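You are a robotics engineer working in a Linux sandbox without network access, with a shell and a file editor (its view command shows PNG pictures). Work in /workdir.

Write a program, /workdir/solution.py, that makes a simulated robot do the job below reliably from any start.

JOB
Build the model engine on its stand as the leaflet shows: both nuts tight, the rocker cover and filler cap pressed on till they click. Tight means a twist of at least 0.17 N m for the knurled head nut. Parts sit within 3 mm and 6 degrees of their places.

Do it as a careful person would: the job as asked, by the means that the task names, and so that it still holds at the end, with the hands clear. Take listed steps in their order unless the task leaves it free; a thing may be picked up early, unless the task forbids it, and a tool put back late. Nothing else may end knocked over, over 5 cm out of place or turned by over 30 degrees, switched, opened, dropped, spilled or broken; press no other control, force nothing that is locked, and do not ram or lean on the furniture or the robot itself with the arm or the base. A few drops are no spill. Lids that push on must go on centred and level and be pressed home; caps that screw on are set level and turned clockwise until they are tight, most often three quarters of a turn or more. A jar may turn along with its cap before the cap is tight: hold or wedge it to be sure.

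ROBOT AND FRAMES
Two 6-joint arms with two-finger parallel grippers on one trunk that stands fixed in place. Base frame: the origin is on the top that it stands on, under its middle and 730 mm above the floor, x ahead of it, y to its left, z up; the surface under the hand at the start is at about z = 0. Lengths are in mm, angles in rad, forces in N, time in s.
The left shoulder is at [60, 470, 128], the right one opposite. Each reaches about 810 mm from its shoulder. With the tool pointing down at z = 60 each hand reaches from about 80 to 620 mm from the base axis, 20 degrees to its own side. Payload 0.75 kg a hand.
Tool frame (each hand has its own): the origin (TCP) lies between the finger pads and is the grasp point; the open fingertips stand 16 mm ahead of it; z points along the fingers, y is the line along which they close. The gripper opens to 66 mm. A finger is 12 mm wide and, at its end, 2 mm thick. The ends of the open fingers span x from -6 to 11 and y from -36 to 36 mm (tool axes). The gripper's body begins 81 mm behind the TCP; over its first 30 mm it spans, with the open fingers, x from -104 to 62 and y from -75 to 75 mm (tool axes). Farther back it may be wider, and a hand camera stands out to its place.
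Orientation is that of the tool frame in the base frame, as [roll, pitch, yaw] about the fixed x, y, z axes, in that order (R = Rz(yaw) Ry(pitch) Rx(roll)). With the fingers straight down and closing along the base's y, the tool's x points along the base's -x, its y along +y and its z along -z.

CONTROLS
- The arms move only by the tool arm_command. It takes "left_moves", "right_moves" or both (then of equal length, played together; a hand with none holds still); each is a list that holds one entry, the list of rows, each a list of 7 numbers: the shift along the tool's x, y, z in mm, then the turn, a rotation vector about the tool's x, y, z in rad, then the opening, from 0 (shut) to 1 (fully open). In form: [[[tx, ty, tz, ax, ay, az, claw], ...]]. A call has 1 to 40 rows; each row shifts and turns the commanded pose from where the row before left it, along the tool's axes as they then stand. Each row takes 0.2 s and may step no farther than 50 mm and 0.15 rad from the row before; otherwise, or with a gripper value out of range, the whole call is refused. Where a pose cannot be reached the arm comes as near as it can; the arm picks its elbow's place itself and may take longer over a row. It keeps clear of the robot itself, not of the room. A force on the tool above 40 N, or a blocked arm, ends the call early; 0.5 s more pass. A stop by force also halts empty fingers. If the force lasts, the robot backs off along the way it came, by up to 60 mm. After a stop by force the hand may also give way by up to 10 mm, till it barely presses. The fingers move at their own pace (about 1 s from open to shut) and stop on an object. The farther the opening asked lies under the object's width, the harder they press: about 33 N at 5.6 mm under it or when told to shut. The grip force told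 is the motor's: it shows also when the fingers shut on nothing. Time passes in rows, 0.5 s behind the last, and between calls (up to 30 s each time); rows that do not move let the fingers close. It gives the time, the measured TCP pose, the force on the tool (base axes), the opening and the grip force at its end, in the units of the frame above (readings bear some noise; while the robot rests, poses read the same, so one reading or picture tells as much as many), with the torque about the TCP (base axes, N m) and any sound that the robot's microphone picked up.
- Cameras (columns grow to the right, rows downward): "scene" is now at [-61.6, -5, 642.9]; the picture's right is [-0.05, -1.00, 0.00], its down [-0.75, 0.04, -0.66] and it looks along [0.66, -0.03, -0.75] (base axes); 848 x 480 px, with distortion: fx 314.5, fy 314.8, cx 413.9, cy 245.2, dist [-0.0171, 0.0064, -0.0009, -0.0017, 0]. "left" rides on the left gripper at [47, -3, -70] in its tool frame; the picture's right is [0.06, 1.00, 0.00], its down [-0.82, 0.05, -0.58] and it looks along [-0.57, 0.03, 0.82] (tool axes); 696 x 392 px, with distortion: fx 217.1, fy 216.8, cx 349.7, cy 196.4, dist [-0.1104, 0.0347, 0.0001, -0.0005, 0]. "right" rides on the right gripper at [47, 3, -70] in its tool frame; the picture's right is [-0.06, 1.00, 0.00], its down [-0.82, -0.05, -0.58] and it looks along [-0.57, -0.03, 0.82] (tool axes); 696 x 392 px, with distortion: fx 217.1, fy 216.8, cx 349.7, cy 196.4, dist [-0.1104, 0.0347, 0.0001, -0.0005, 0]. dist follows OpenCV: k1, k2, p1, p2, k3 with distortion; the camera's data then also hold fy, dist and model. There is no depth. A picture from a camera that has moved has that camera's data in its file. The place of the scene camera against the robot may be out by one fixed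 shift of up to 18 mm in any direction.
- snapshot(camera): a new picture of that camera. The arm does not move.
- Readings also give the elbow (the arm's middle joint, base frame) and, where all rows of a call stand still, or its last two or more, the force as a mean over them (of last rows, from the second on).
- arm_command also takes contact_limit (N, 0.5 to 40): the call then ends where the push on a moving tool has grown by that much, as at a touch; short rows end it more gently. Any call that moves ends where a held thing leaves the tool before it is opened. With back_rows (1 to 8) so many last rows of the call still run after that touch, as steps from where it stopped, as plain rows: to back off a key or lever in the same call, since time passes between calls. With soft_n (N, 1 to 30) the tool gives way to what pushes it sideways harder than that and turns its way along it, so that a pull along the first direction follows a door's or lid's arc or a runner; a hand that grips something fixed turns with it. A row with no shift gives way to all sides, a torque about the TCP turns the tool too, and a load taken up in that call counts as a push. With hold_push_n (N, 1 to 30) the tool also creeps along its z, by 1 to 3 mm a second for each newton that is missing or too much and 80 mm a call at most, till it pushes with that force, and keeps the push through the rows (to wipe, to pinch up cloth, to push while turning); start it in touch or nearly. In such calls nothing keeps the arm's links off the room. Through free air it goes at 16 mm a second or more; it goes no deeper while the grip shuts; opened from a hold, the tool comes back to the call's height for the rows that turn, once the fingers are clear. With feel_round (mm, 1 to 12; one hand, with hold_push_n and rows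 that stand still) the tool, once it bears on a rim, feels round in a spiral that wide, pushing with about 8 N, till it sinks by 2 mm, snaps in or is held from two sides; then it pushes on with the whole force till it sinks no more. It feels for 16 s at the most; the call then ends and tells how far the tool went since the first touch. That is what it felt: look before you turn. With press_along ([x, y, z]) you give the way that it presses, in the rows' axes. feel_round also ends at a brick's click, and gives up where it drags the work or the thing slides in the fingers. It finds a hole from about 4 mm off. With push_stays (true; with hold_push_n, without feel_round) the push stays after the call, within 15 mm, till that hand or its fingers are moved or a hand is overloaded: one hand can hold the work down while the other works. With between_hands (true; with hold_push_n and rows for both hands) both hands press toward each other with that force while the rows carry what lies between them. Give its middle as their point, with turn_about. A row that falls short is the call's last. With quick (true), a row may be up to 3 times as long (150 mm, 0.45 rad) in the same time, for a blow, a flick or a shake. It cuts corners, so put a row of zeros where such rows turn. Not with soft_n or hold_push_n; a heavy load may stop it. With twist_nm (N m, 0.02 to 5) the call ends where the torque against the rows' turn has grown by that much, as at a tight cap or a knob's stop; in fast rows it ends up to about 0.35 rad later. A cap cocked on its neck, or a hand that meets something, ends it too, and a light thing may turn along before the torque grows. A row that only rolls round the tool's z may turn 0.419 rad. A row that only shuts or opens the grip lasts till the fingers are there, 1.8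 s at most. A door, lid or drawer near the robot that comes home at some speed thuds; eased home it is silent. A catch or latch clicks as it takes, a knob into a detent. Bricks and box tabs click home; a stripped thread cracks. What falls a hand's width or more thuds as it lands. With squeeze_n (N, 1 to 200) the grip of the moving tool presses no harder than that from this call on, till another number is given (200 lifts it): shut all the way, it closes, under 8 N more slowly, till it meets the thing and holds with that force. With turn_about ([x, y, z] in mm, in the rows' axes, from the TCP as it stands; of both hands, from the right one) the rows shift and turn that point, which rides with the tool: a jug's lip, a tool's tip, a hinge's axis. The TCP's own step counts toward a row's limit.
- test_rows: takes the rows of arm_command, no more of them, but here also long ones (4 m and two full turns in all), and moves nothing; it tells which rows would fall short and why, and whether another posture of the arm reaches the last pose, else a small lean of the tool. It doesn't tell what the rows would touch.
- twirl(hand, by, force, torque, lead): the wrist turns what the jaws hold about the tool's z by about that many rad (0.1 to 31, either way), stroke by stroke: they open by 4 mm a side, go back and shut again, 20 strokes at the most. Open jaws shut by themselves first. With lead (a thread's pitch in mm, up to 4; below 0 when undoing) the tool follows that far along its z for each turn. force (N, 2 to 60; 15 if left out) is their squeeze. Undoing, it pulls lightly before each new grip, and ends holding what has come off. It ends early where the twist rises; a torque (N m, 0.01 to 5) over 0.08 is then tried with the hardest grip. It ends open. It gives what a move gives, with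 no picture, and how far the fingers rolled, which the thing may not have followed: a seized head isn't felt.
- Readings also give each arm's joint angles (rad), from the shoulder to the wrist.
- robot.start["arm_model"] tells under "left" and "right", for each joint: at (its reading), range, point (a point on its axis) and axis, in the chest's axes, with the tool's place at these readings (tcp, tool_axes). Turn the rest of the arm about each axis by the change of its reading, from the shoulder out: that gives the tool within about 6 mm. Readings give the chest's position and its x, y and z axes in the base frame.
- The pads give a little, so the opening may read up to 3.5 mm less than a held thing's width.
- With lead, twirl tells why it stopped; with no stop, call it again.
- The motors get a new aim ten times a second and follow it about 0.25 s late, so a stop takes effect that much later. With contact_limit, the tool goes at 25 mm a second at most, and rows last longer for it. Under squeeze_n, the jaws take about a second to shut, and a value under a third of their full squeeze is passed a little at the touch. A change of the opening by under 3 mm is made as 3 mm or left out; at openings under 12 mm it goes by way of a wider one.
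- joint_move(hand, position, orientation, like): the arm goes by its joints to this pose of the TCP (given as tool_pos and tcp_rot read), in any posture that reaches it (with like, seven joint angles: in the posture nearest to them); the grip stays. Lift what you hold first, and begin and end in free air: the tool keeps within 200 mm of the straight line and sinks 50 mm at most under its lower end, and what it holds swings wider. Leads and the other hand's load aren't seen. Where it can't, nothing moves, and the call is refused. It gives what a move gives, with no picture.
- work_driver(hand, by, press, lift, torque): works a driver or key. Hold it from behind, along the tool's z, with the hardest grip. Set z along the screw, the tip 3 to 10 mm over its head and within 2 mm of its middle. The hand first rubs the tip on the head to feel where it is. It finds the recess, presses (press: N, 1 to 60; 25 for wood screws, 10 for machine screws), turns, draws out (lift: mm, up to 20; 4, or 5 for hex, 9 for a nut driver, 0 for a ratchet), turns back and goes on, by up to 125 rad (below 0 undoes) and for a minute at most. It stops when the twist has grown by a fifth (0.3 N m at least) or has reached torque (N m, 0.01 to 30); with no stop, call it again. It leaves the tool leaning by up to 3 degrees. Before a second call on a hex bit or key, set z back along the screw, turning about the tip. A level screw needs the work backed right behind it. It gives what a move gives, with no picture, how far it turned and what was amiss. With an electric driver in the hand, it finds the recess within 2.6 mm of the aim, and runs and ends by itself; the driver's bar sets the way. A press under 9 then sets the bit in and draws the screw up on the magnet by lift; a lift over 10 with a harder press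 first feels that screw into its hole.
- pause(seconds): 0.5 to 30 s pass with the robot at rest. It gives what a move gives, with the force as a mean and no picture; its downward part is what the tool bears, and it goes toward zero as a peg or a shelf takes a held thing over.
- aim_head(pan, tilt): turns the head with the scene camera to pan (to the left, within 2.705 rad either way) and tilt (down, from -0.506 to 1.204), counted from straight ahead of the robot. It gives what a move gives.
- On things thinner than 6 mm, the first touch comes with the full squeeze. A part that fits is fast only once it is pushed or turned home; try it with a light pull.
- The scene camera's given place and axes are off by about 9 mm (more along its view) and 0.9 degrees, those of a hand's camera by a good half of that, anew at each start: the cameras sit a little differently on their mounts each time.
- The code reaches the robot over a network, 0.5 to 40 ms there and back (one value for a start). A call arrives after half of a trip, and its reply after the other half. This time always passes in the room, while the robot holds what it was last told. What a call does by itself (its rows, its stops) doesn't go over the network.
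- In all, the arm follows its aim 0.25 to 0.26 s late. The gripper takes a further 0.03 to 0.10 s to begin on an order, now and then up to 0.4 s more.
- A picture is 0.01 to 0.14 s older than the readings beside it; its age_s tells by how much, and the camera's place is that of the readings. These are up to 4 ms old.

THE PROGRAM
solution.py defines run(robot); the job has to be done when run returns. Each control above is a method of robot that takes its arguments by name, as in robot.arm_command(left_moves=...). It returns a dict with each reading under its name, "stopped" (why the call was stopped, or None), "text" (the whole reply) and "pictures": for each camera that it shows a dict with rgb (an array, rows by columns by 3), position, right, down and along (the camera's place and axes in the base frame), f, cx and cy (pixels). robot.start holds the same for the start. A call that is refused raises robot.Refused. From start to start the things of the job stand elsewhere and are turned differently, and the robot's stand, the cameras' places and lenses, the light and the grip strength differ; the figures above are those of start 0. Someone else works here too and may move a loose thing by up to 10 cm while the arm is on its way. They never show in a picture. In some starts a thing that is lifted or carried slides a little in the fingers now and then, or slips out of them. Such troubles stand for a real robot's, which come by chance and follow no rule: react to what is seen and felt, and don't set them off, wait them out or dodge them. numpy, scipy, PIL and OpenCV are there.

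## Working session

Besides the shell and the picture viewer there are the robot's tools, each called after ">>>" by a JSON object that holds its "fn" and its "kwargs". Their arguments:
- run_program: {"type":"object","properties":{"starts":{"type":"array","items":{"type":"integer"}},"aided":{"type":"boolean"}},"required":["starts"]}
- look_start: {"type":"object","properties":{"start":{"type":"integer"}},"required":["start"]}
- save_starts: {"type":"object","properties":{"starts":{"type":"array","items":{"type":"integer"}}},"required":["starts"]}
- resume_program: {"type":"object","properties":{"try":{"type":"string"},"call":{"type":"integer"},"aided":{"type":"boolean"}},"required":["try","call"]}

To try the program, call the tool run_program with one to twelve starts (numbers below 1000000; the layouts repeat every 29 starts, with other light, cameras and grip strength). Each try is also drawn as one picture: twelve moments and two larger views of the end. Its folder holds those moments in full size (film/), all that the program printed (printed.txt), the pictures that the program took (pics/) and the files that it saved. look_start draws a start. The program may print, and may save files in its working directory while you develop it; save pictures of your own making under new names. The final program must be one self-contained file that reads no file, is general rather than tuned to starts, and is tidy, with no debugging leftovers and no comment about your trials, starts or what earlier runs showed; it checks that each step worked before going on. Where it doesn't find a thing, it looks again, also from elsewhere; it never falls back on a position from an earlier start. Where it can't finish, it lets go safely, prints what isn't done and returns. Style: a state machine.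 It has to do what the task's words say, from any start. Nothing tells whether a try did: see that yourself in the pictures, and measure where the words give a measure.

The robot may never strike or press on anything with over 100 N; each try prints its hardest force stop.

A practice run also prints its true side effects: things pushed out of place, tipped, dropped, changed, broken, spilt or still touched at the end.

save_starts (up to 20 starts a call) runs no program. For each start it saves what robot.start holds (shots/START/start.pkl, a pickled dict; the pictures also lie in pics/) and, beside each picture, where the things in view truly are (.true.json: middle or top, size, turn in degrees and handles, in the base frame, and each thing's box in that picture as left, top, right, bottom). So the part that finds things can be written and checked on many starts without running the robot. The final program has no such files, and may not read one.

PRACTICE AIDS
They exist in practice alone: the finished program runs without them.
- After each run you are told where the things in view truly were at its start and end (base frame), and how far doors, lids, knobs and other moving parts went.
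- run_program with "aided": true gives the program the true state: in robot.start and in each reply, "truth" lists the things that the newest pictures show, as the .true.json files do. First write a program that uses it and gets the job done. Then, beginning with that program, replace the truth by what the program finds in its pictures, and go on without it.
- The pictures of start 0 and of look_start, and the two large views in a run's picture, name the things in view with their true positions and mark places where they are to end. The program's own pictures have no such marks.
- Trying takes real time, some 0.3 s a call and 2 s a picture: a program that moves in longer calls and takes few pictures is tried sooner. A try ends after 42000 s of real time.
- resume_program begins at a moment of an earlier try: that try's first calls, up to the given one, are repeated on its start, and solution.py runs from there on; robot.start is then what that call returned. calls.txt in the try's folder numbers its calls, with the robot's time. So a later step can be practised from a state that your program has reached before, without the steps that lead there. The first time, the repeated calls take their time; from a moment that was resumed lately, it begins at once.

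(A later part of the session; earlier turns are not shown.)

```bash
cd /workdir && grep -n "CHOOSE filler" runs/064_start459/log.txt | head; awk '/CHOOSE filler/{f=1} f' runs/064_start459/log.txt | head -120 | cut -c1-220; grep -n "filler\|r cap" runs/064_start459/log.txt | head -20 | cut -c1-220
```

```text
675:== [835] t=1099 real=2418 CHOOSE filler cap 
698:== [871] t=1143 real=2462 CHOOSE filler cap me [ 421.8 -323.3   16. ] z9.0 y0.1 T0.0 | true [423.0, -323.0, 16.0] [9.0, 23.0] y143.0 T180
756:== [946] t=1209 real=2604 CHOOSE filler cap me [ 421.3 -324.1   15.9] z8.9 y0.0 T0.0 | true [422.0, -325.0, 16.0] [9.0, 23.0] y138.0 T180
817:== [1023] t=1274 real=2747 CHOOSE filler cap me [ 420.9 -323.7   15.9] z8.9 y0.2 T0.0 | true [422.0, -324.0, 16.0] [9.0, 23.0] y138.0 T180
== [835] t=1099 real=2418 CHOOSE filler cap 
== [846] t=1099 real=2421 PICK filler cap me [ 404.1 -437.1   12.2] z6.4 y-89.8 T32.9 | true [405.0, -438.0, 10.0] [-2.0, 22.0] y-5.0 T35
   move filler cap right cost 1.6 mounts False lean [18, 15] goal [ 450.4 -306.1    8.9] T0
  [848] look r er cap:39,0.93,1.1
  [850] look r er cap:39,0.91,1.0
  [852] look r er cap:40,0.93,0.9
      take [ 0.1 -0.1  0.7] [ 0.1 -0.3  2.5]
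  [855] look r er cap:18,0.97,0.7
  [857] look r er cap:18,0.96,0.4
== [857] t=1114 real=2435 SET_DOWN filler cap me [ 405.2 -436.7   46.5] z40.4 y-88.5 T29.8 | true [406.0, -438.0, 46.0] [34.0, 58.0] y-4.0 T35
  [858] arm_command stopped in row 17 (right hand): the held thing left the tool; the commanded pose is now the measured one {}
Setback: stopped in row 17 (right hand): the held thing left the tool; the commanded pose is now the measured one
== [858] t=1118 real=2440 RECOVER filler cap me [ 450.3 -305.6   39.8] z32.8 y1.6 T0.2 | true [406.0, -438.0, 46.0] [34.0, 58.0] y-4.0 T35
== [863] t=1124 real=2445 SEARCH filler cap me [ 449.9 -305.1   39.7] z32.7 y1.6 T0.3 | true [406.0, -438.0, 46.0] [34.0, 58.0] y-4.0 T35
  [865] look s board:314,0.96,0.1 stand:134,0.85,0.9 diator:79,0.69,0.3 block:36,0.96,0.8 head:173,0.84,1.1  cover:72,0.86,0.9
  inspect [ 418.5 -320.1   13.9]
  [867] look r board:48,0.94,0.3
   sight [('filler cap', 180, 0.73), ('filler cap', 0, 0.7), ('filler cap', 90, 0.38)]
  [869] look r board:72,0.90,1.0
   sight [('filler cap', 0, 0.73), ('filler cap', 0, 0.73), ('filler cap', 180, 0.71), ('filler cap', 180, 0.71)]
  [871] look r board:43,0.94,0.5
   sight [('filler cap', 0, 0.74), ('filler cap', 0, 0.73), ('filler cap', 0, 0.73), ('filler cap', 180, 0.71)]
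  ADOPT filler cap 0.74 True me [ 421.8 -323.3   16. ] z9.0 y0.1 T0.0 | true [423.0, -323.0, 16.0] [9.0, 23.0] y143.0 T180
== [871] t=1143 real=2462 CHOOSE filler cap me [ 421.8 -323.3   16. ] z9.0 y0.1 T0.0 | true [423.0, -323.0, 16.0] [9.0, 23.0] y143.0 T180
== [882] t=1143 real=2464 PICK filler cap me [ 421.8 -323.3   16. ] z9.0 y0.1 T0.0 | true [423.0, -323.0, 16.0] [9.0, 23.0] y143.0 T180
   move filler cap right cost 0.5 mounts True lean [0, 0] goal [283.3 -27.5 134.2] T0
  [884] look r er cap:39,0.92,0.7
  [886] look r er cap:40,0.92,0.7
  [888] look r er cap:39,0.91,0.5
      take [0.3 0.3 0. ] [0.1 0.3 2.7]
  [891] look r er cap:15,0.97,0.7
  [893] look r er cap:16,0.97,0.2
== [893] t=1155 real=2475 INSERT filler cap me [ 423.2 -323.    53.6] z46.6 y0.1 T0.4 | true [424.0, -324.0, 53.0] [46.0, 60.0] y143.0 T180
  [894] look s stand:139,0.85,0.6 diator:79,0.75,0.1 block:37,0.93,0.5 head:173,0.83,0.6  cover:72,0.84,0.7
  [896] look r er cap:16,0.95,0.2 stand:52,0.80,0.7  cover:84,0.89,1.6 diator:85,0.80,1.0 block:25,0.92,0.7 head:109,0.71,1.1
  [898] look r er cap:15,0.98,0.4 stand:48,0.85,0.6  cover:66,0.94,1.4 diator:83,0.85,0.3 block:24,0.95,0.2 head:109,0.73,0.9
  [900] look r er cap:15,0.96,0.4 stand:45,0.80,0.4  cover:60,0.95,1.2 diator:82,0.81,0.4 block:25,0.92,0.2 head:109,0.70,0.7
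   align [0. 0. 0.] [ 0.2 -0.3 -0. ] 0.0 4.7
      sink 10.7 F0 -> 7.6 [ 0.6 -1.  -0. ] [1.4 3.4 8. ] 0.6
      sink 6.0 F2.5 -> 7.6 [ 0.6 -1.  -0. ] [ 0.3  1.1 13.8] 0.7
  [903] look r er cap:15,0.96,0.6 stand:42,0.84,0.2  cover:59,0.97,0.9 diator:81,0.80,0.4 block:25,0.89,0.4 head:108,0.70,0.5
   rim 1.4 [ 0.4 -0.9 -0. ] -> 0.5 [ 0.7 -0.5 -0. ] 3.6
  [905] look r er cap:16,0.96,0.3 stand:46,0.81,0.3  cover:60,0.94,0.6 diator:82,0.82,0.4 block:25,0.90,0.3 head:109,0.71,0.4
  [907] look r er cap:16,0.95,0.2 stand:46,0.82,0.6  cover:60,0.96,0.9 diator:84,0.81,0.3 block:25,0.90,0.2 head:113,0.67,0.3
   align [-0.5  0.4  0. ] [-0.3  0.2  0. ] -0.0 7.7
      sink 12.0 F0 -> 6.5 [ 0.4  0.3 -0. ] [3.  6.  3.7] 0.3
      sink 6.5 F0 -> 6.6 [ 0.8  1.1 -0. ] [2.6 3.1 7.2] 0.7
      sink 6.0 F2.5 -> 6.5 [ 0.8  1.  -0. ] [-0.7 -1.9 10. ] 0.7
      sink 6.0 F5.0 -> 6.5 [ 0.8  1.  -0. ] [-1.3 -4.5 11.9] 0.6
  [912] look r er cap:15,0.97,0.2 stand:40,0.86,0.5  cover:59,0.97,0.8 diator:82,0.80,0.3 block:25,0.90,0.3 head:108,0.67,0.2
   rim 0.6 [ 0.9  1.  -0. ] -> 0.3 [ 1.   1.1 -0. ] 4.0
  [914] look r er cap:16,0.98,0.2 stand:37,0.84,0.4  cover:82,0.93,0.8 diator:83,0.83,0.3 block:24,0.93,0.3 head:106,0.71,0.5
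  [916] look r er cap:16,0.97,0.2 stand:49,0.84,0.8  cover:60,0.94,0.6 diator:82,0.80,0.3 block:26,0.92,0.2 head:113,0.69,0.3
   align [-1.3 -0.4  0. ] [-1.5 -0.4  0. ] 0.0 9.3
      sink 12.0 F0 -> 6.3 [-1.1 -0.9  0. ] [3.  5.5 4.9] 0.7
      sink 6.3 F0 -> 6.3 [-1.2 -0.9  0. ] [1.5 2.2 8.8] 0.7
      sink 6.0 F2.5 -> 6.3 [-1.1 -0.9  0. ] [ 0.1  0.9 15.6] 1.1
      sink 6.0 F5.0 -> 6.2 [-1.1 -0.9  0. ] [-2.7 -6.6 11.9] 0.8
      sink 6.0 F10.0 -> 6.2 [-1.1 -0.9  0. ] [-0.4 -2.7 17.5] 0.8
  [922] look r er cap:15,0.95,0.6 stand:44,0.84,0.4  cover:58,0.96,0.5 diator:84,0.80,0.5 block:27,0.92,0.5 head:112,0.61,0.3
   rim 0.3 [-1.1 -0.8  0. ] -> 0.2 [-1.  -0.8  0. ] 4.3
  [924] look r er cap:15,0.95,0.1 stand:48,0.81,0.4  cover:58,0.96,0.8 diator:83,0.82,0.3 block:27,0.93,0.3 head:112,0.66,0.3
  [926] look r er cap:16,0.94,0.4 stand:48,0.84,0.3  cover:60,0.96,0.2 diator:82,0.81,0.4 block:25,0.90,0.2 head:114,0.67,0.4
   align [-1.1  0.5  0. ] [-1.3  0.7  0. ] -0.0 7.0
      sink 12.0 F0 -> 6.2 [-0.7  0.3  0. ] [2.8 5.  5.1] 0.3
      sink 6.2 F0 -> 6.2 [-0.7  0.4  0. ] [2.7 3.7 6.8] 0.2
      sink 6.0 F2.5 -> 6.2 [-0.6  0.4  0. ] [-1.2 -2.8 10.6] 0.4
      sink 6.0 F5.0 -> 6.2 [-0.6  0.4  0. ] [ 0.  -0.8 12. ] 0.4
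      sink 6.0 F10.0 -> 6.2 [-0.7  0.3  0. ] [-2.  -2.7 16.7] 0.6
      sink 6.0 F15.0 -> 5.9 [-0.6  0.5  0. ] [-1.  -2.3 19.6] 0.8
  [933] look r er cap:16,0.95,0.5 stand:42,0.86,0.4  cover:59,0.96,0.4 diator:86,0.77,0.6 block:27,0.91,0.3 head:112,0.66,0.2
   rim -0.1 [-0.6  0.2  0. ] -> -0.1 [-0.6  0.1  0. ] 4.3
  [935] look r er cap:15,0.96,0.3 stand:43,0.83,0.6  cover:69,0.93,0.6 diator:82,0.80,0.3 block:26,0.95,0.3 head:109,0.65,0.3
Setback: the filler cap would not go onto its seat
== [935] t=1194 real=2583 RECOVER filler cap me [283.  -27.1 161.1] z154.1 y42.9 T1.1 | true [286.0, -28.0, 161.0] [154.0, 168.0] y-179.0 T180
== [937] t=1197 real=2586 SET_DOWN filler cap me [283.  -27.7 175.3] z168.3 y42.9 T1.0 | true [286.0, -28.0, 161.0] [154.0, 168.0] y-179.0 T180
  [939] look r er cap:15,0.97,0.4
      sink 4.0 F0 -> 0.4 [ 138.3 -296.2   -0.3] [-1.7 -1.4  0.7] 0.3
      sink 3.4 F0 -> -0.4 [ 138.9 -296.1   -0.4] [-0.6 -1.  11.7] 0.2
      sink 3.0 F2.5 -> -0.5 [ 139.  -296.    -0.4] [-2.6 -1.  13.6] 0.3
  [946] look r er cap:40,0.89,0.3
== [946] t=1209 real=2604 CHOOSE filler cap me [ 421.3 -324.1   15.9] z8.9 y0.0 T0.0 | true [422.0, -325.0, 16.0] [9.0, 23.0] y138.0 T180
== [956] t=1209 real=2605 PICK filler cap me [ 421.3 -324.1   15.9] z8.9 y0.0 T0.0 | true [422.0, -325.0, 16.0] [9.0, 23.0] y138.0 T180
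   move filler cap right cost 0.5 mounts True lean [0, 0] goal [283.4 -27.5 134.8] T0
  [958] look r er cap:39,0.91,0.6
  [960] look r er cap:39,0.92,0.4
  [962] look r er cap:39,0.87,0.4
      take [-1.2  0.   0.1] [-0.7  1.1  1.6]
  [965] look r er cap:16,0.99,0.3
  [967] look r er cap:16,0.99,0.1
== [967] t=1218 real=2615 INSERT filler cap me [ 420.9 -325.3   50.6] z43.6 y0.1 T0.4 | true [421.0, -326.0, 51.0] [44.0, 57.0] y139.0 T180
  [968] look s stand:134,0.87,0.7 diator:79,0.72,0.2 block:38,0.94,0.7 head:173,0.83,0.4  cover:74,0.83,0.4
  [970] look r er cap:16,0.98,0.1 stand:59,0.79,0.7  cover:82,0.84,0.6 diator:85,0.83,0.7 block:27,0.83,0.8 head:109,0.71,0.4
  [972] look r er cap:16,0.99,0.1 stand:53,0.78,0.4  cover:67,0.92,0.5 diator:83,0.82,0.3 block:25,0.95,0.3 head:109,0.67,0.3
  [974] look r er cap:16,0.98,0.2 stand:52,0.77,0.3  cover:58,0.95,0.3 diator:82,0.83,0.4 block:25,0.92,0.2 head:112,0.69,0.5
   align [0. 0. 0.] [ 0.1  0.7 -0. ] -0.0 4.9
      sink 10.9 F0 -> 6.4 [ 0.2  0.4 -0. ] [2.4 4.  6.1] 0.5
      sink 6.4 F0 -> 6.4 [ 0.2  0.5 -0. ] [2.  2.4 6.5] 0.9
      sink 6.0 F2.5 -> 6.4 [ 0.1  0.5 -0. ] [-2.8 -6.8  8.2] 0.8
  [978] look r er cap:16,0.97,0.4 stand:49,0.80,0.6  cover:57,0.97,0.4 diator:83,0.80,0.3 block:27,0.89,0.1 head:110,0.69,0.2
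   rim 0.4 [ 0.1  0.5 -0. ] -> 0.1 [ 0.1  0.6 -0. ] 3.8
  [980] look r er cap:16,0.99,0.1 stand:51,0.78,0.4  cover:63,0.93,0.6 diator:82,0.83,0.3 block:26,0.93,0.2 head:110,0.71,0.2
  [982] look r er cap:16,0.98,0.1 stand:52,0.82,0.7  cover:58,0.96,0.4 diator:82,0.83,0.3 block:25,0.92,0.2 head:111,0.69,0.4
   align [-0.  -0.2  0. ] [ 0.4  0.1 -0. ] -0.0 5.6
      sink 11.6 F0 -> 6.1 [ 0.2 -1.  -0. ] [1.4 3.9 7.2] 0.7
      sink 6.1 F0 -> 6.2 [ 0.2 -0.9 -0. ] [1.6 4.3 9.3] 0.8
      sink 6.0 F2.5 -> 6.1 [ 0.2 -0.9 -0. ] [-2.6 -5.8 10.5] 0.7
      sink 6.0 F5.0 -> 6.1 [ 0.2 -0.9 -0. ] [ 0.7 -0.4 18.5] 0.8
  [987] look r er cap:16,0.97,0.4 stand:49,0.81,0.3  cover:55,0.96,0.5 diator:86,0.76,0.8 block:27,0.95,0.3 head:108,0.62,0.2
   rim 0.0 [ 0.2 -0.9 -0. ] -> 0.0 [ 0.2 -0.9 -0. ] 3.9
  [989] look r er cap:16,0.99,0.1 stand:52,0.84,0.5  cover:64,0.94,0.2 diator:82,0.83,0.2 block:27,0.92,0.3 head:109,0.66,0.3
  [991] look r er cap:16,0.95,0.6 stand:55,0.82,0.5  cover:55,0.96,0.3 diator:83,0.80,0.2 block:25,0.86,0.3 head:109,0.69,0.3
   align [-0.7  0.3 -0. ] [-0.5 -0.5  0. ] 0.0 0.7
      sink 6.7 F0 -> 6.1 [-0.6 -0.5  0. ] [2.6 4.2 8.5] 0.6
      sink 6.0 F2.5 -> 6.1 [-0.6 -0.6  0. ] [-1.5 -1.2 12.6] 0.8
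      sink 6.0 F5.0 -> 6.1 [-0.6 -0.5  0. ] [-0.4 -1.2 14.1] 0.8
      sink 6.0 F10.0 -> 6.0 [-0.8 -0.6  0. ] [-0.2 -1.8 18.6] 0.9
  [996] look r er cap:16,0.96,0.2 stand:54,0.83,0.4  cover:55,0.95,0.5 diator:86,0.79,0.5 block:27,0.89,0.2 head:109,0.68,0.2
   rim 0.0 [-0.5 -0.7  0. ] -> 0.0 [-0.5 -0.6  0. ] 4.4
  [998] look r er cap:16,0.99,0.3 stand:57,0.87,0.6  cover:57,0.95,0.5 diator:87,0.80,0.4 block:27,0.94,0.2 head:108,0.64,0.4
43:   sight [('nut', 0, 0.82), ('nut', 180, 0.42), ('nut', 90, 0.33), ('filler cap', 0, 0.26)]
62:   sight [('filler cap', 32, 0.86), ('filler cap', 90, 0.58), ('filler cap', 0, 0.35), ('exhaust stack', 0, 0.13)]
64:   sight [('filler cap', 32, 0.87), ('filler cap', 0, 0.54), ('filler cap', 0, 0.51), ('filler cap', 90, 0.46)]
65:  ADOPT filler cap 0.87 True me [ 404.2 -437.    12.3] z6.5 y-89.8 T32.9 | true [405.0, -437.0, 10.0] [-2.0, 22.0] y-4.0 T38
675:== [835] t=1099 real=2418 CHOOSE filler cap 
676:== [846] t=1099 real=2421 PICK filler cap me [ 404.1 -437.1   12.2] z6.4 y-89.8 T32.9 | true [405.0, -438.0, 10.0] [-2.0, 22.0] y-5.0 T35
677:   move filler cap right cost 1.6 mounts False lean [18, 15] goal [ 450.4 -306.1    8.9] T0
678:  [848] look r er cap:39,0.93,1.1
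679:  [850] look r er cap:39,0.91,1.0
680:  [852] look r er cap:40,0.93,0.9
682:  [855] look r er cap:18,0.97,0.7
683:  [857] look r er cap:18,0.96,0.4
684:== [857] t=1114 real=2435 SET_DOWN filler cap me [ 405.2 -436.7   46.5] z40.4 y-88.5 T29.8 | true [406.0, -438.0, 46.0] [34.0, 58.0] y-4.0 T35
687:== [858] t=1118 real=2440 RECOVER filler cap me [ 450.3 -305.6   39.8] z32.8 y1.6 T0.2 | true [406.0, -438.0, 46.0] [34.0, 58.0] y-4.0 T35
688:== [863] t=1124 real=2445 SEARCH filler cap me [ 449.9 -305.1   39.7] z32.7 y1.6 T0.3 | true [406.0, -438.0, 46.0] [34.0, 58.0] y-4.0 T35
692:   sight [('filler cap', 180, 0.73), ('filler cap', 0, 0.7), ('filler cap', 90, 0.38)]
694:   sight [('filler cap', 0, 0.73), ('filler cap', 0, 0.73), ('filler cap', 180, 0.71), ('filler cap', 180, 0.71)]
696:   sight [('filler cap', 0, 0.74), ('filler cap', 0, 0.73), ('filler cap', 0, 0.73), ('filler cap', 180, 0.71)]
697:  ADOPT filler cap 0.74 True me [ 421.8 -323.3   16. ] z9.0 y0.1 T0.0 | true [423.0, -323.0, 16.0] [9.0, 23.0] y143.0 T180
698:== [871] t=1143 real=2462 CHOOSE filler cap me [ 421.8 -323.3   16. ] z9.0 y0.1 T0.0 | true [423.0, -323.0, 16.0] [9.0, 23.0] y143.0 T180
```

```bash
cd /workdir && cat src/c_kit.py
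```

```text
from b_shape import *
# ----------------------------------------------------------------------------
# The kit. Each part's origin is the middle of its underside; the stand's lies
# under the middle of the engine, with x away from the radiator.
# ----------------------------------------------------------------------------

BOARD_TOP, RISERS, FEET = 9.0, 8.5, 4.0
BOARD_HALF = np.array([160.0, 380.0])
STUDS, STUD_TIP = (-56.0, 56.0), 10.5  # the place of each, and the length of its thinner end
BORES = {-37.5: 17.0, -12.5: 10.0, 12.5: 10.0, 37.5: 17.0}  # the place of each, and the height of its floor
PLATE = (-65, 65, -26, 26)
BASE_TOP, DECK_TOP, BLOCK_TOP, GASKET_TOP, HEAD_TOP, STUD_TOP = 16.0, 44.0, 86.0, 87.5, 107.5, 121.0


def board_shape():
    s = Shape()
    s.rectangle(-160, 160, -380, 380, BOARD_TOP, (50, 110), NOT_GREEN)
    return s


def fixtures_shape():
    """What is fixed to the board: the radiator's holder, the gasket's risers and a peg."""
    s = Shape()
    s.box(52, 128, 314, 346, 0, 21)
    for y in (187, 237):
        s.box(12, 48, y - 4, y + 4, 0, BOARD_TOP + RISERS)
    s.drum(44, -329, 7, 0, 23)
    return s


def leaflet_shape():
    """The card that leans back from its foot behind the board."""
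    s = Shape()
    top = np.array([161.0, 0.0, 256.0])
    corners = [216 * Y, -216 * Y, top - 216 * Y, top + 216 * Y]
    for i in range(4):
        s.line(corners[i], corners[(i + 1) % 4], 40, LIGHT)
    for step in range(24):
        s.box(top[0] * step / 24, top[0], -216, 216, 0, top[2] * (step + 1) / 24)
    return s


def robot_shape():
    """The feet of the arms and of the camera's mast, in the base frame."""
    s = Shape()
    for y in (-465, 470):
        s.drum(40, y, 122, 0, 25)
        s.drum(50, y, 75, 0, 170)
    s.drum(0, 0, 55, 0, 30)
    s.drum(-5, 0, 42, 0, 250)
    return s


def stand_shape():
    s = Shape()
    base = (-111.8, 95.8, -57.7, 57.7)
    s.box(*base, FEET, BASE_TOP)
    s.rectangle(*base, BASE_TOP, (40, 22), RED, 'far', 1.5)
    s.rectangle(*base, FEET, (40, 22), DARK, 'foot', 1.5)
    s.box(-109, -85, -33, 33, BASE_TOP, 26.2)
    s.rectangle(-109, -85, -33, 33, 26.2, (8, 22), LIGHT)
    s.rectangle(-104.4, -89.6, -28.3, 28.3, 26.2, (6, 20), DARK)
    s.drum(-52, -42, 13.6, BASE_TOP, 26.4)
    s.circle(-52, -42, 26.4, 13.6, 28, LIGHT)
    s.circle(-52, -42, 26.4, 10.0, 24, DARK)
    s.box(-66, 66, -26, 26, 40, DECK_TOP)
    s.box(-58, 58, -21, 21, BASE_TOP, DECK_TOP)
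    for side in (-1, 1):
        s.line((-60, 25.8 * side, DECK_TOP), (60, 25.8 * side, DECK_TOP), 16, ANY)
        for x in (-22, 40):
            s.rectangle(x - 5.7, x + 5.7, *sorted((31.6 * side, 18 * side)), 25.6, (4, 5), LIGHT)
    for x in STUDS:
        s.drum(x, 0, 2.8, DECK_TOP, STUD_TOP)
        s.rod(x, 0, DECK_TOP, 120, 2.75, 20, ANY)
    s.box(66, 78, -27, 27, 18, 72)
    s.box(78, 92, -21, 21, 24, 66)
    s.box(-72, -66, -16, 16, 24, 82)
    s.box(-82, -77, -23, 23, 42, 86)
    return s


def block_shape():
    s = Shape()
    s.box(*PLATE, 0, 42)
    s.rectangle(*PLATE, 42, (36, 16), RED)
    s.rectangle(*PLATE, 0.2, (30, 14), RED, 'foot')
    s.uprights(*PLATE, 0, 42, 12, RED)
    for x in BORES:
        s.circle(x, 0, 42, 10.3, 24, DARK)
    for x in STUDS:
        s.circle(x, 0, 42, 3.5, 12, DARK)
    s.patch(lattice((-50, -25, 0, 25, 50), (-19, 19), [42]), Z, SCARLET)
    for side in (-1, 1):
        s.patch(lattice((-50, -25, 0, 25, 50), [26 * side], (8, 34)), side * Y, SCARLET)
    return s


def gasket_shape():
    s = Shape()
    s.box(*PLATE, -0.5, 1.5)
    s.rectangle(*PLATE, 1.5, (36, 16), RED, 'far')
    s.rectangle(*PLATE, 0.5, (36, 16), RED, 'foot')
    for x in BORES:
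        s.circle(x, 0, 1.5, 10.25, 24, ANY)
    for x in STUDS:
        s.circle(x, 0, 1.5, 3.45, 12, ANY)
    s.patch(lattice((-50, -25, 0, 25, 50), (-19, 19), [1.5]), Z, COPPER)
    return s


def head_shape():
    s = Shape()
    s.box(*PLATE, 0, 20)
    s.rectangle(*PLATE, 20, (36, 16), LIGHT)
    s.uprights(*PLATE, 0, 20, 5, ANY)
    s.rectangle(*PLATE, 0, (20, 10), ANY, 'foot')
    for x in STUDS:
        s.circle(x, 0, 20, 3.55, 14, DARK)
    rail = (-33.4, 33.4, -11.4, 11.4)
    s.box(*rail, 19, 27)
    s.rectangle(*rail, 27, (24, 10), DARK, 'far')
    s.rectangle(*rail, 20, (24, 10), DARK, 'foot')
    s.drum(0, 44, 9.4, 8, 28)
    s.drum(0, 44, 5.3, 27, 38)
    s.rod(0, 44, 13, 28, 9.4, 8, YELLOW)
    s.rod(0, 44, 29, 38, 5.3, 4, YELLOW)
    s.circle(0, 44, 28, 9.4, 18, YELLOW, 'far')
    s.circle(0, 44, 38, 5.3, 16, ANY)
    s.box(-24, 24, 26, 40, 8, 15)
    s.drum(28, -38.5, 7.7, 3, 15.5)
    s.drum(28, -38.5, 4, 14, 27)
    s.rod(28, -38.5, 3, 15.5, 7.7, 5, RED)
    s.circle(28, -38.5, 15.5, 7.7, 18, RED, 'far')
    s.circle(28, -38.5, 27, 4, 14, ANY)
    s.box(-31, 31, -43, -26, 4, 12)
    s.patch(lattice((-45, 0, 45), (-19, 19), [20]), Z, GREY)
    s.patch((0, 44, 28) + 7 * ring(6), Z, BRASS)
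    return s


def cover_shape():
    s = Shape()
    body = (-39, 39, -17, 17)
    s.box(*body, 0, 17)
    s.rectangle(*body, 17, (30, 14), RED, 'far', 1.5)
    s.rectangle(*body, 0, (30, 14), RED, 'foot', 1.5)
    s.uprights(*body, 1, 16, 5, RED, 1.5)
    s.drum(0, 0, 4.3, 16, 23)
    s.circle(0, 0, 22.6, 4.3, 16, ANY, 'far')
    s.circle(0, 0, 17, 4.3, 16, ANY, 'band')
    s.rod(0, 0, 17, 22.6, 4.3, 3, ANY)
    s.patch(lattice((-36, -8, 8, 36), (-14, 14), [17]), Z, SCARLET)
    return s


def radiator_shape():
    s = Shape()
    tank, core = (-6.7, 6.7, -28, 28), (-6.1, 6.1, -27.1, 27.1)
    s.box(*tank, 73.5, 86.5)
    s.drum(0, 0, 4, 85, 90)
    s.rectangle(*tank, 86.5, (6, 22), YELLOW, 'far', 2)
    s.rectangle(*tank, 73.5, (6, 22), YELLOW, 'foot', 2)
    s.uprights(*tank, 74.5, 85.5, 4, YELLOW, 2)
    s.box(*core, 0, 75)
    s.uprights(*core, 13, 73.5, 16, ANY)
    s.rectangle(*core, 12, (4, 16), BLUE, 'foot')
    s.box(*tank, 1, 11)
    s.rectangle(*tank, 0, (4, 16), YELLOW, 'foot', 2)
    s.patch(lattice([0], (-22, -11, 11, 22), [86.5]), Z, BRASS)
    return s


def piston_shape():
    s = Shape()
    s.drum(0, 0, 10, 0, 23.6)
    s.circle(0, 0, 23.4, 5.46, 24, DARK)
    s.circle(0, 0, 24, 9.9, 28, ANY, 'far', 1.0)
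    s.circle(0, 0, 21.4, 9.9, 24, LIGHT, 'band')
    s.rod(0, 0, 1, 23, 9.7, 6, ANY)
    s.circle(0, 0, 0, 9.9, 16, ANY, 'foot', 1.0)
    s.circle(0, 0, 0, 9.1, 32, LIGHT, 'under')
    s.circle(0, 0, 15.8, 9.9, 16, DARK, 'band')
    s.patch(24 * Z + 2.5 * ring(8), Z, BROWN)
    s.sleeve((5, 12), 10, GREY)
    return s


def crown_shape():
    """All that shows of a piston in its bore."""
    s = Shape()
    s.drum(0, 0, 10, 0, 23.6)
    s.circle(0, 0, 23.4, 5.46, 24, DARK)
    return s


def lying_piston_shape():
    """Polished faces that stand upright mirror the table, so a fallen part shows other edges."""
    s = Shape()
    s.drum(0, 0, 9, 0, 23.6)
    s.rod(0, 0, 0, 16, 9.6, 10, LIGHT)
    for z, count, ink in ((0.5, 32, LIGHT), (16.2, 20, DARK), (21.5, 20, LIGHT)):
        s.circle(0, 0, z, 9.5, count, ink, 'band')
    s.circle(0, 0, 23.5, 9.5, 32, DARK, 'end')
    s.circle(0, 0, 24.1, 5.46, 24, DARK)
    s.sleeve((5, 12), 10, GREY)
    s.ribs = np.arange(15.5, 21.5, 0.5)
    return s


def filter_shape():
    s = Shape()
    s.drum(0, 0, 9.8, 0, 31)
    s.drum(0, 0, 7, 29, 34)
    s.circle(0, 0, 33.7, 9.6, 28, BLUE, 'far', 3.5)
    s.rod(0, 0, 1, 18, 9.6, 8, BLUE)
    s.rod(0, 0, 24.3, 30, 9.6, 4, BLUE)
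    s.circle(0, 0, 24.3, 9.7, 24, DARK, 'band')
    s.circle(0, 0, 18.1, 10, 24, LIGHT, 'band')
    s.circle(0, 0, 0.3, 9.6, 24, BLUE, 'foot', 1.0)
    s.patch(34 * Z + 3 * ring(4), Z, NAVY)
    s.sleeve((4, 13, 28), 9.7, NAVY)
    return s


def nut_shape():
    s = Shape()
    s.drum(0, 0, 11.4, 4, 14)
    s.drum(0, 0, 6.5, 0, 6)
    s.circle(0, 0, 14, 11.4, 32, YELLOW, 'far', 0.5)
    s.circle(0, 0, 14, 3.07, 16, DARK)
    s.rod(0, 0, 5, 13, 11.45, 4, YELLOW)
    s.circle(0, 0, 4.1, 11.4, 28, YELLOW, 'foot', 0.5)
    s.circle(0, 0, 0, 3.0, 16, DARK, 'under')
    s.circle(0, 0, 0, 6.5, 16, ANY, 'band')
    s.patch(14 * Z + 8 * ring(6), Z, BRASS)
    s.patch(4 * Z + 9 * ring(6), -Z, BRASS)
    s.sleeve([9], 11.3, BRASS)
    return s


def cap_shape():
    s = Shape()
    s.drum(0, 0, 8.4, 0, 13.5)
    s.circle(0, 0, 14, 8.2, 28, YELLOW, 'far', 1.5)
    s.rod(0, 0, 2, 12, 8.3, 6, YELLOW)
    s.circle(0, 0, 1.2, 8.3, 28, YELLOW, 'foot', 0.5)
    s.circle(0, 0, 0, 4.3, 16, DARK, 'under')
    s.patch(14 * Z + np.vstack([0 * ring(4), 4 * ring(4)]), Z, BRASS)
    s.sleeve([7], 8.3, BRASS)
    return s


def stack_shape():
    s = Shape()
    s.drum(0, 0, 7.5, 0, 22)
    s.drum(0, 0, 9, 20, 45)
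    s.drum(0, 0, 5.5, 43, 60)
    s.circle(0, 0, 60, 4.1, 18, DARK)
    s.circle(0, 0, 60, 5.55, 18, ANY, 'far')
    s.rod(0, 0, 50, 60, 5.55, 4, ANY)
    s.rod(0, 0, 21, 45, 8.9, 10, ANY)
    s.circle(0, 0, 45, 9, 24, ANY)
    s.rod(0, 0, 0, 16, 7.45, 6, ANY)
    s.circle(0, 0, 0, 7.45, 14, ANY, 'foot')
    s.sleeve((8, 28, 38, 55), 5.5, GREY)
    return s


def lying_stack_shape():
    s = Shape()
    s.drum(0, 0, 5, 0, 60)
    for low, high, r in ((0, 16, 6.7), (21, 45, 7.7), (50, 60, 4.8)):
        s.rod(0, 0, low, high, r, (high - low) // 2, LIGHT)
    s.circle(0, 0, 0, 7, 20, LIGHT, 'band')
    s.circle(0, 0, 60, 5, 20, DARK, 'end')
    s.circle(0, 0, 60, 4.1, 18, DARK)
    s.sleeve((8, 28, 38, 55), 5.5, GREY)
    s.ribs = np.r_[16:21:0.5, 45:50:0.5]
    return s


def cleaner_shape():
    s = Shape()
    s.drum(0, 0, 20.2, 0, 15)
    s.drum(0, 0, 12, 13, 17)
    s.circle(0, 0, 14.7, 21, 48, ANY, 'far', 1.0)
    s.circle(0, 0, 13.4, 21, 48, LIGHT, 'band')
    s.circle(0, 0, 0, 20.2, 36, DARK, 'foot')
    s.rod(0, 0, 0, 12, 20.2, 4, DARK)
    s.patch(16 * Z + 15 * ring(10), Z, GREY)
    s.sleeve([6], 20, GREY)
    return s


TIP, WIDEST = 16.5, 66.0
FINGER_TIP = np.array([[8.5, 0.3, 17.1], [-1.5, 0.0, 16.2]])
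FINGER_ROOT = np.array([[18.6, 25.5, -36.5], [-25.4, 6.7, -49.2]])
FINGER_WINDOW = np.array([[5.3, 4.9, -20.9], [9.5, 6.9, -43.0], [21.8, 7.2, -55.8], [2.8, 6.9, -55.9]])


def fingers_shape(width):
    """The outlines of both fingers in the tool frame, as their own camera sees them."""
    s = Shape()
    for a, b, count in ((FINGER_ROOT[0], FINGER_TIP[0], 24), (*FINGER_TIP, 6), (FINGER_TIP[1], FINGER_ROOT[1], 24),
                        (*FINGER_WINDOW[:2], 8), (*FINGER_WINDOW[2:], 8)):
        a, b = a + Y * width / 2, b + Y * width / 2
        s.line(a, b, count, DARK)
        s.line(b * (1, -1, 1), a * (1, -1, 1), count, DARK)
    return s


def finger_points(width, side, back=0.0):
    """Points over one finger, which widens and thickens from its tip; back widens it away from the camera."""
    depth, across, through = lattice(np.r_[0:20:4, 20:64:7, 95], np.linspace(0, 1, 5), np.linspace(0, 1, 3)).T
    low, high = np.maximum(-1.5 - back - 0.365 * depth, -27), np.interp(depth, (0, 53, 66), (8.5, 18.6, 28))
    inner, outer = 0.1 * depth, np.interp(depth, (0, 54), (2, 26))
    return np.c_[low + (high - low) * across, side * (width / 2 + inner + (outer - inner) * through), TIP - depth]


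def palm_shape():
    """The gripper behind its fingers: rail, camera, bracket and wrist."""
    s = Shape()
    s.box(-38, 30, -77, 77, -102, -78)
    s.box(30, 62, -13, 13, -90, -66)
    s.box(-106, -38, -24, 24, -138, -95)
    s.box(-36, 36, -36, 36, -225, -102)
    return s


@cache
def hand_points(width):
    return np.vstack([finger_points(width, -1, 3), finger_points(width, 1, 3), palm_shape().filling(14)])


@dataclass(eq=False)
class Kind:
    """What there is to know of one sort of part."""
    name: str
    shape: Shape
    height: float
    ways: int               # in how many turns about z it looks the same
    width: float = 0        # between the fingers
    pinch: float = 0        # the height at which they take it
    lowest: float = 0       # how far down its side their tips may reach
    host: str = ''          # what it goes onto
    seats: tuple = ()       # its places there
    depth: float = 0        # how far it slides in
    rest: float = 0         # how far over its seat it is let go
    force: float = 0        # how hard it may be pushed to make it start
    clicks: bool = False
    squeeze: float = 200
    along: float = 0        # how far from its middle the fingers take it
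    lying: Shape = None
    sunk: Shape = None

    @cached_property
    def size(self):
        return length(self.shape.corners[:, :2]).max()

    @property
    def spans_studs(self):
        return self.size > STUDS[1]

    @property
    def thin(self):
        """So little stands out to hold that the fingertips have to bear on the board."""
        return self.height < 8

    @property
    def has_holder(self):
        return self.name in ('gasket', 'radiator')

    def shape_at(self, world):
        return self.lying if self.lying and abs(world[2, 2]) < 0.7 else self.shape

    @cached_property
    def alike(self):
        return [spin(2 * np.pi * i / self.ways) for i in range(self.ways)]

    def most_like(self, world, model):
        """Of the poses that look the same as a given one, the nearest to a model."""
        if self.ways == ROUND:
            return pose(world[:3, 3], rot(swing(model[:3, 2], world[:3, 2])) @ model[:3, :3])
        return max((world @ turn for turn in self.alike), key=lambda m: m[:3, 0] @ model[:3, 0])


def on_studs(height, xs=(0,)):
    return dict(host='stand', seats=tuple((x, 0, height) for x in xs), depth=STUD_TOP - height)


ROUND = 24
KINDS = [  # in the order of the leaflet
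    Kind('radiator', radiator_shape(), 90, 2, 56, 79, 74, 'stand', ((-97, 0, BASE_TOP),), 10.3, force=10),
    Kind('oil filter', filter_shape(), 34, ROUND, 20, 25, 20, 'stand', ((-52, -42, BASE_TOP),), 10.6, force=20),
    Kind('block', block_shape(), 42, 2, 52, 31, 21, **on_studs(DECK_TOP)),
    Kind('piston', piston_shape(), 24, ROUND, 20, 16, 11, 'block', tuple((x, 0, 17) for x in BORES), 25, rest=15,
         force=20, lying=lying_piston_shape(), sunk=crown_shape()),
    Kind('gasket', gasket_shape(), 1.5, 2, 52, 0.7, -RISERS, **on_studs(BLOCK_TOP), rest=12, squeeze=12),
    Kind('head', head_shape(), 27, 1, 52, 11, 2, **on_studs(GASKET_TOP), squeeze=22, along=-43),
    Kind('nut', nut_shape(), 14, ROUND, 23, 9, 3, **on_studs(HEAD_TOP, STUDS), rest=6.3),
    Kind('rocker cover', cover_shape(), 17, 2, 34, 9, 3, 'head', ((0, 0, 20),), 7, force=20, clicks=True),
    Kind('filler cap', cap_shape(), 14, ROUND, 17, 7, 3, 'rocker cover', ((0, 0, 17),), 6, force=20, clicks=True),
    Kind('exhaust stack', stack_shape(), 60, ROUND, 18, 33, 25, 'head', ((28, -38.5, 15.5),), 11.5,
         force=20, lying=lying_stack_shape()),
    Kind('air cleaner', cleaner_shape(), 18, ROUND, 41, 8, 3, 'head', ((0, 44, 28),), 10, force=20),
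]
STAND = Kind('stand', stand_shape(), 60, 1, 52, 42, 36)
BOARD = Kind('board', board_shape(), BOARD_TOP, 2)
LEAFLET = Kind('leaflet', leaflet_shape(), 256, 1)
PALM, FIXTURES, ROBOT = palm_shape(), fixtures_shape(), robot_shape()
```

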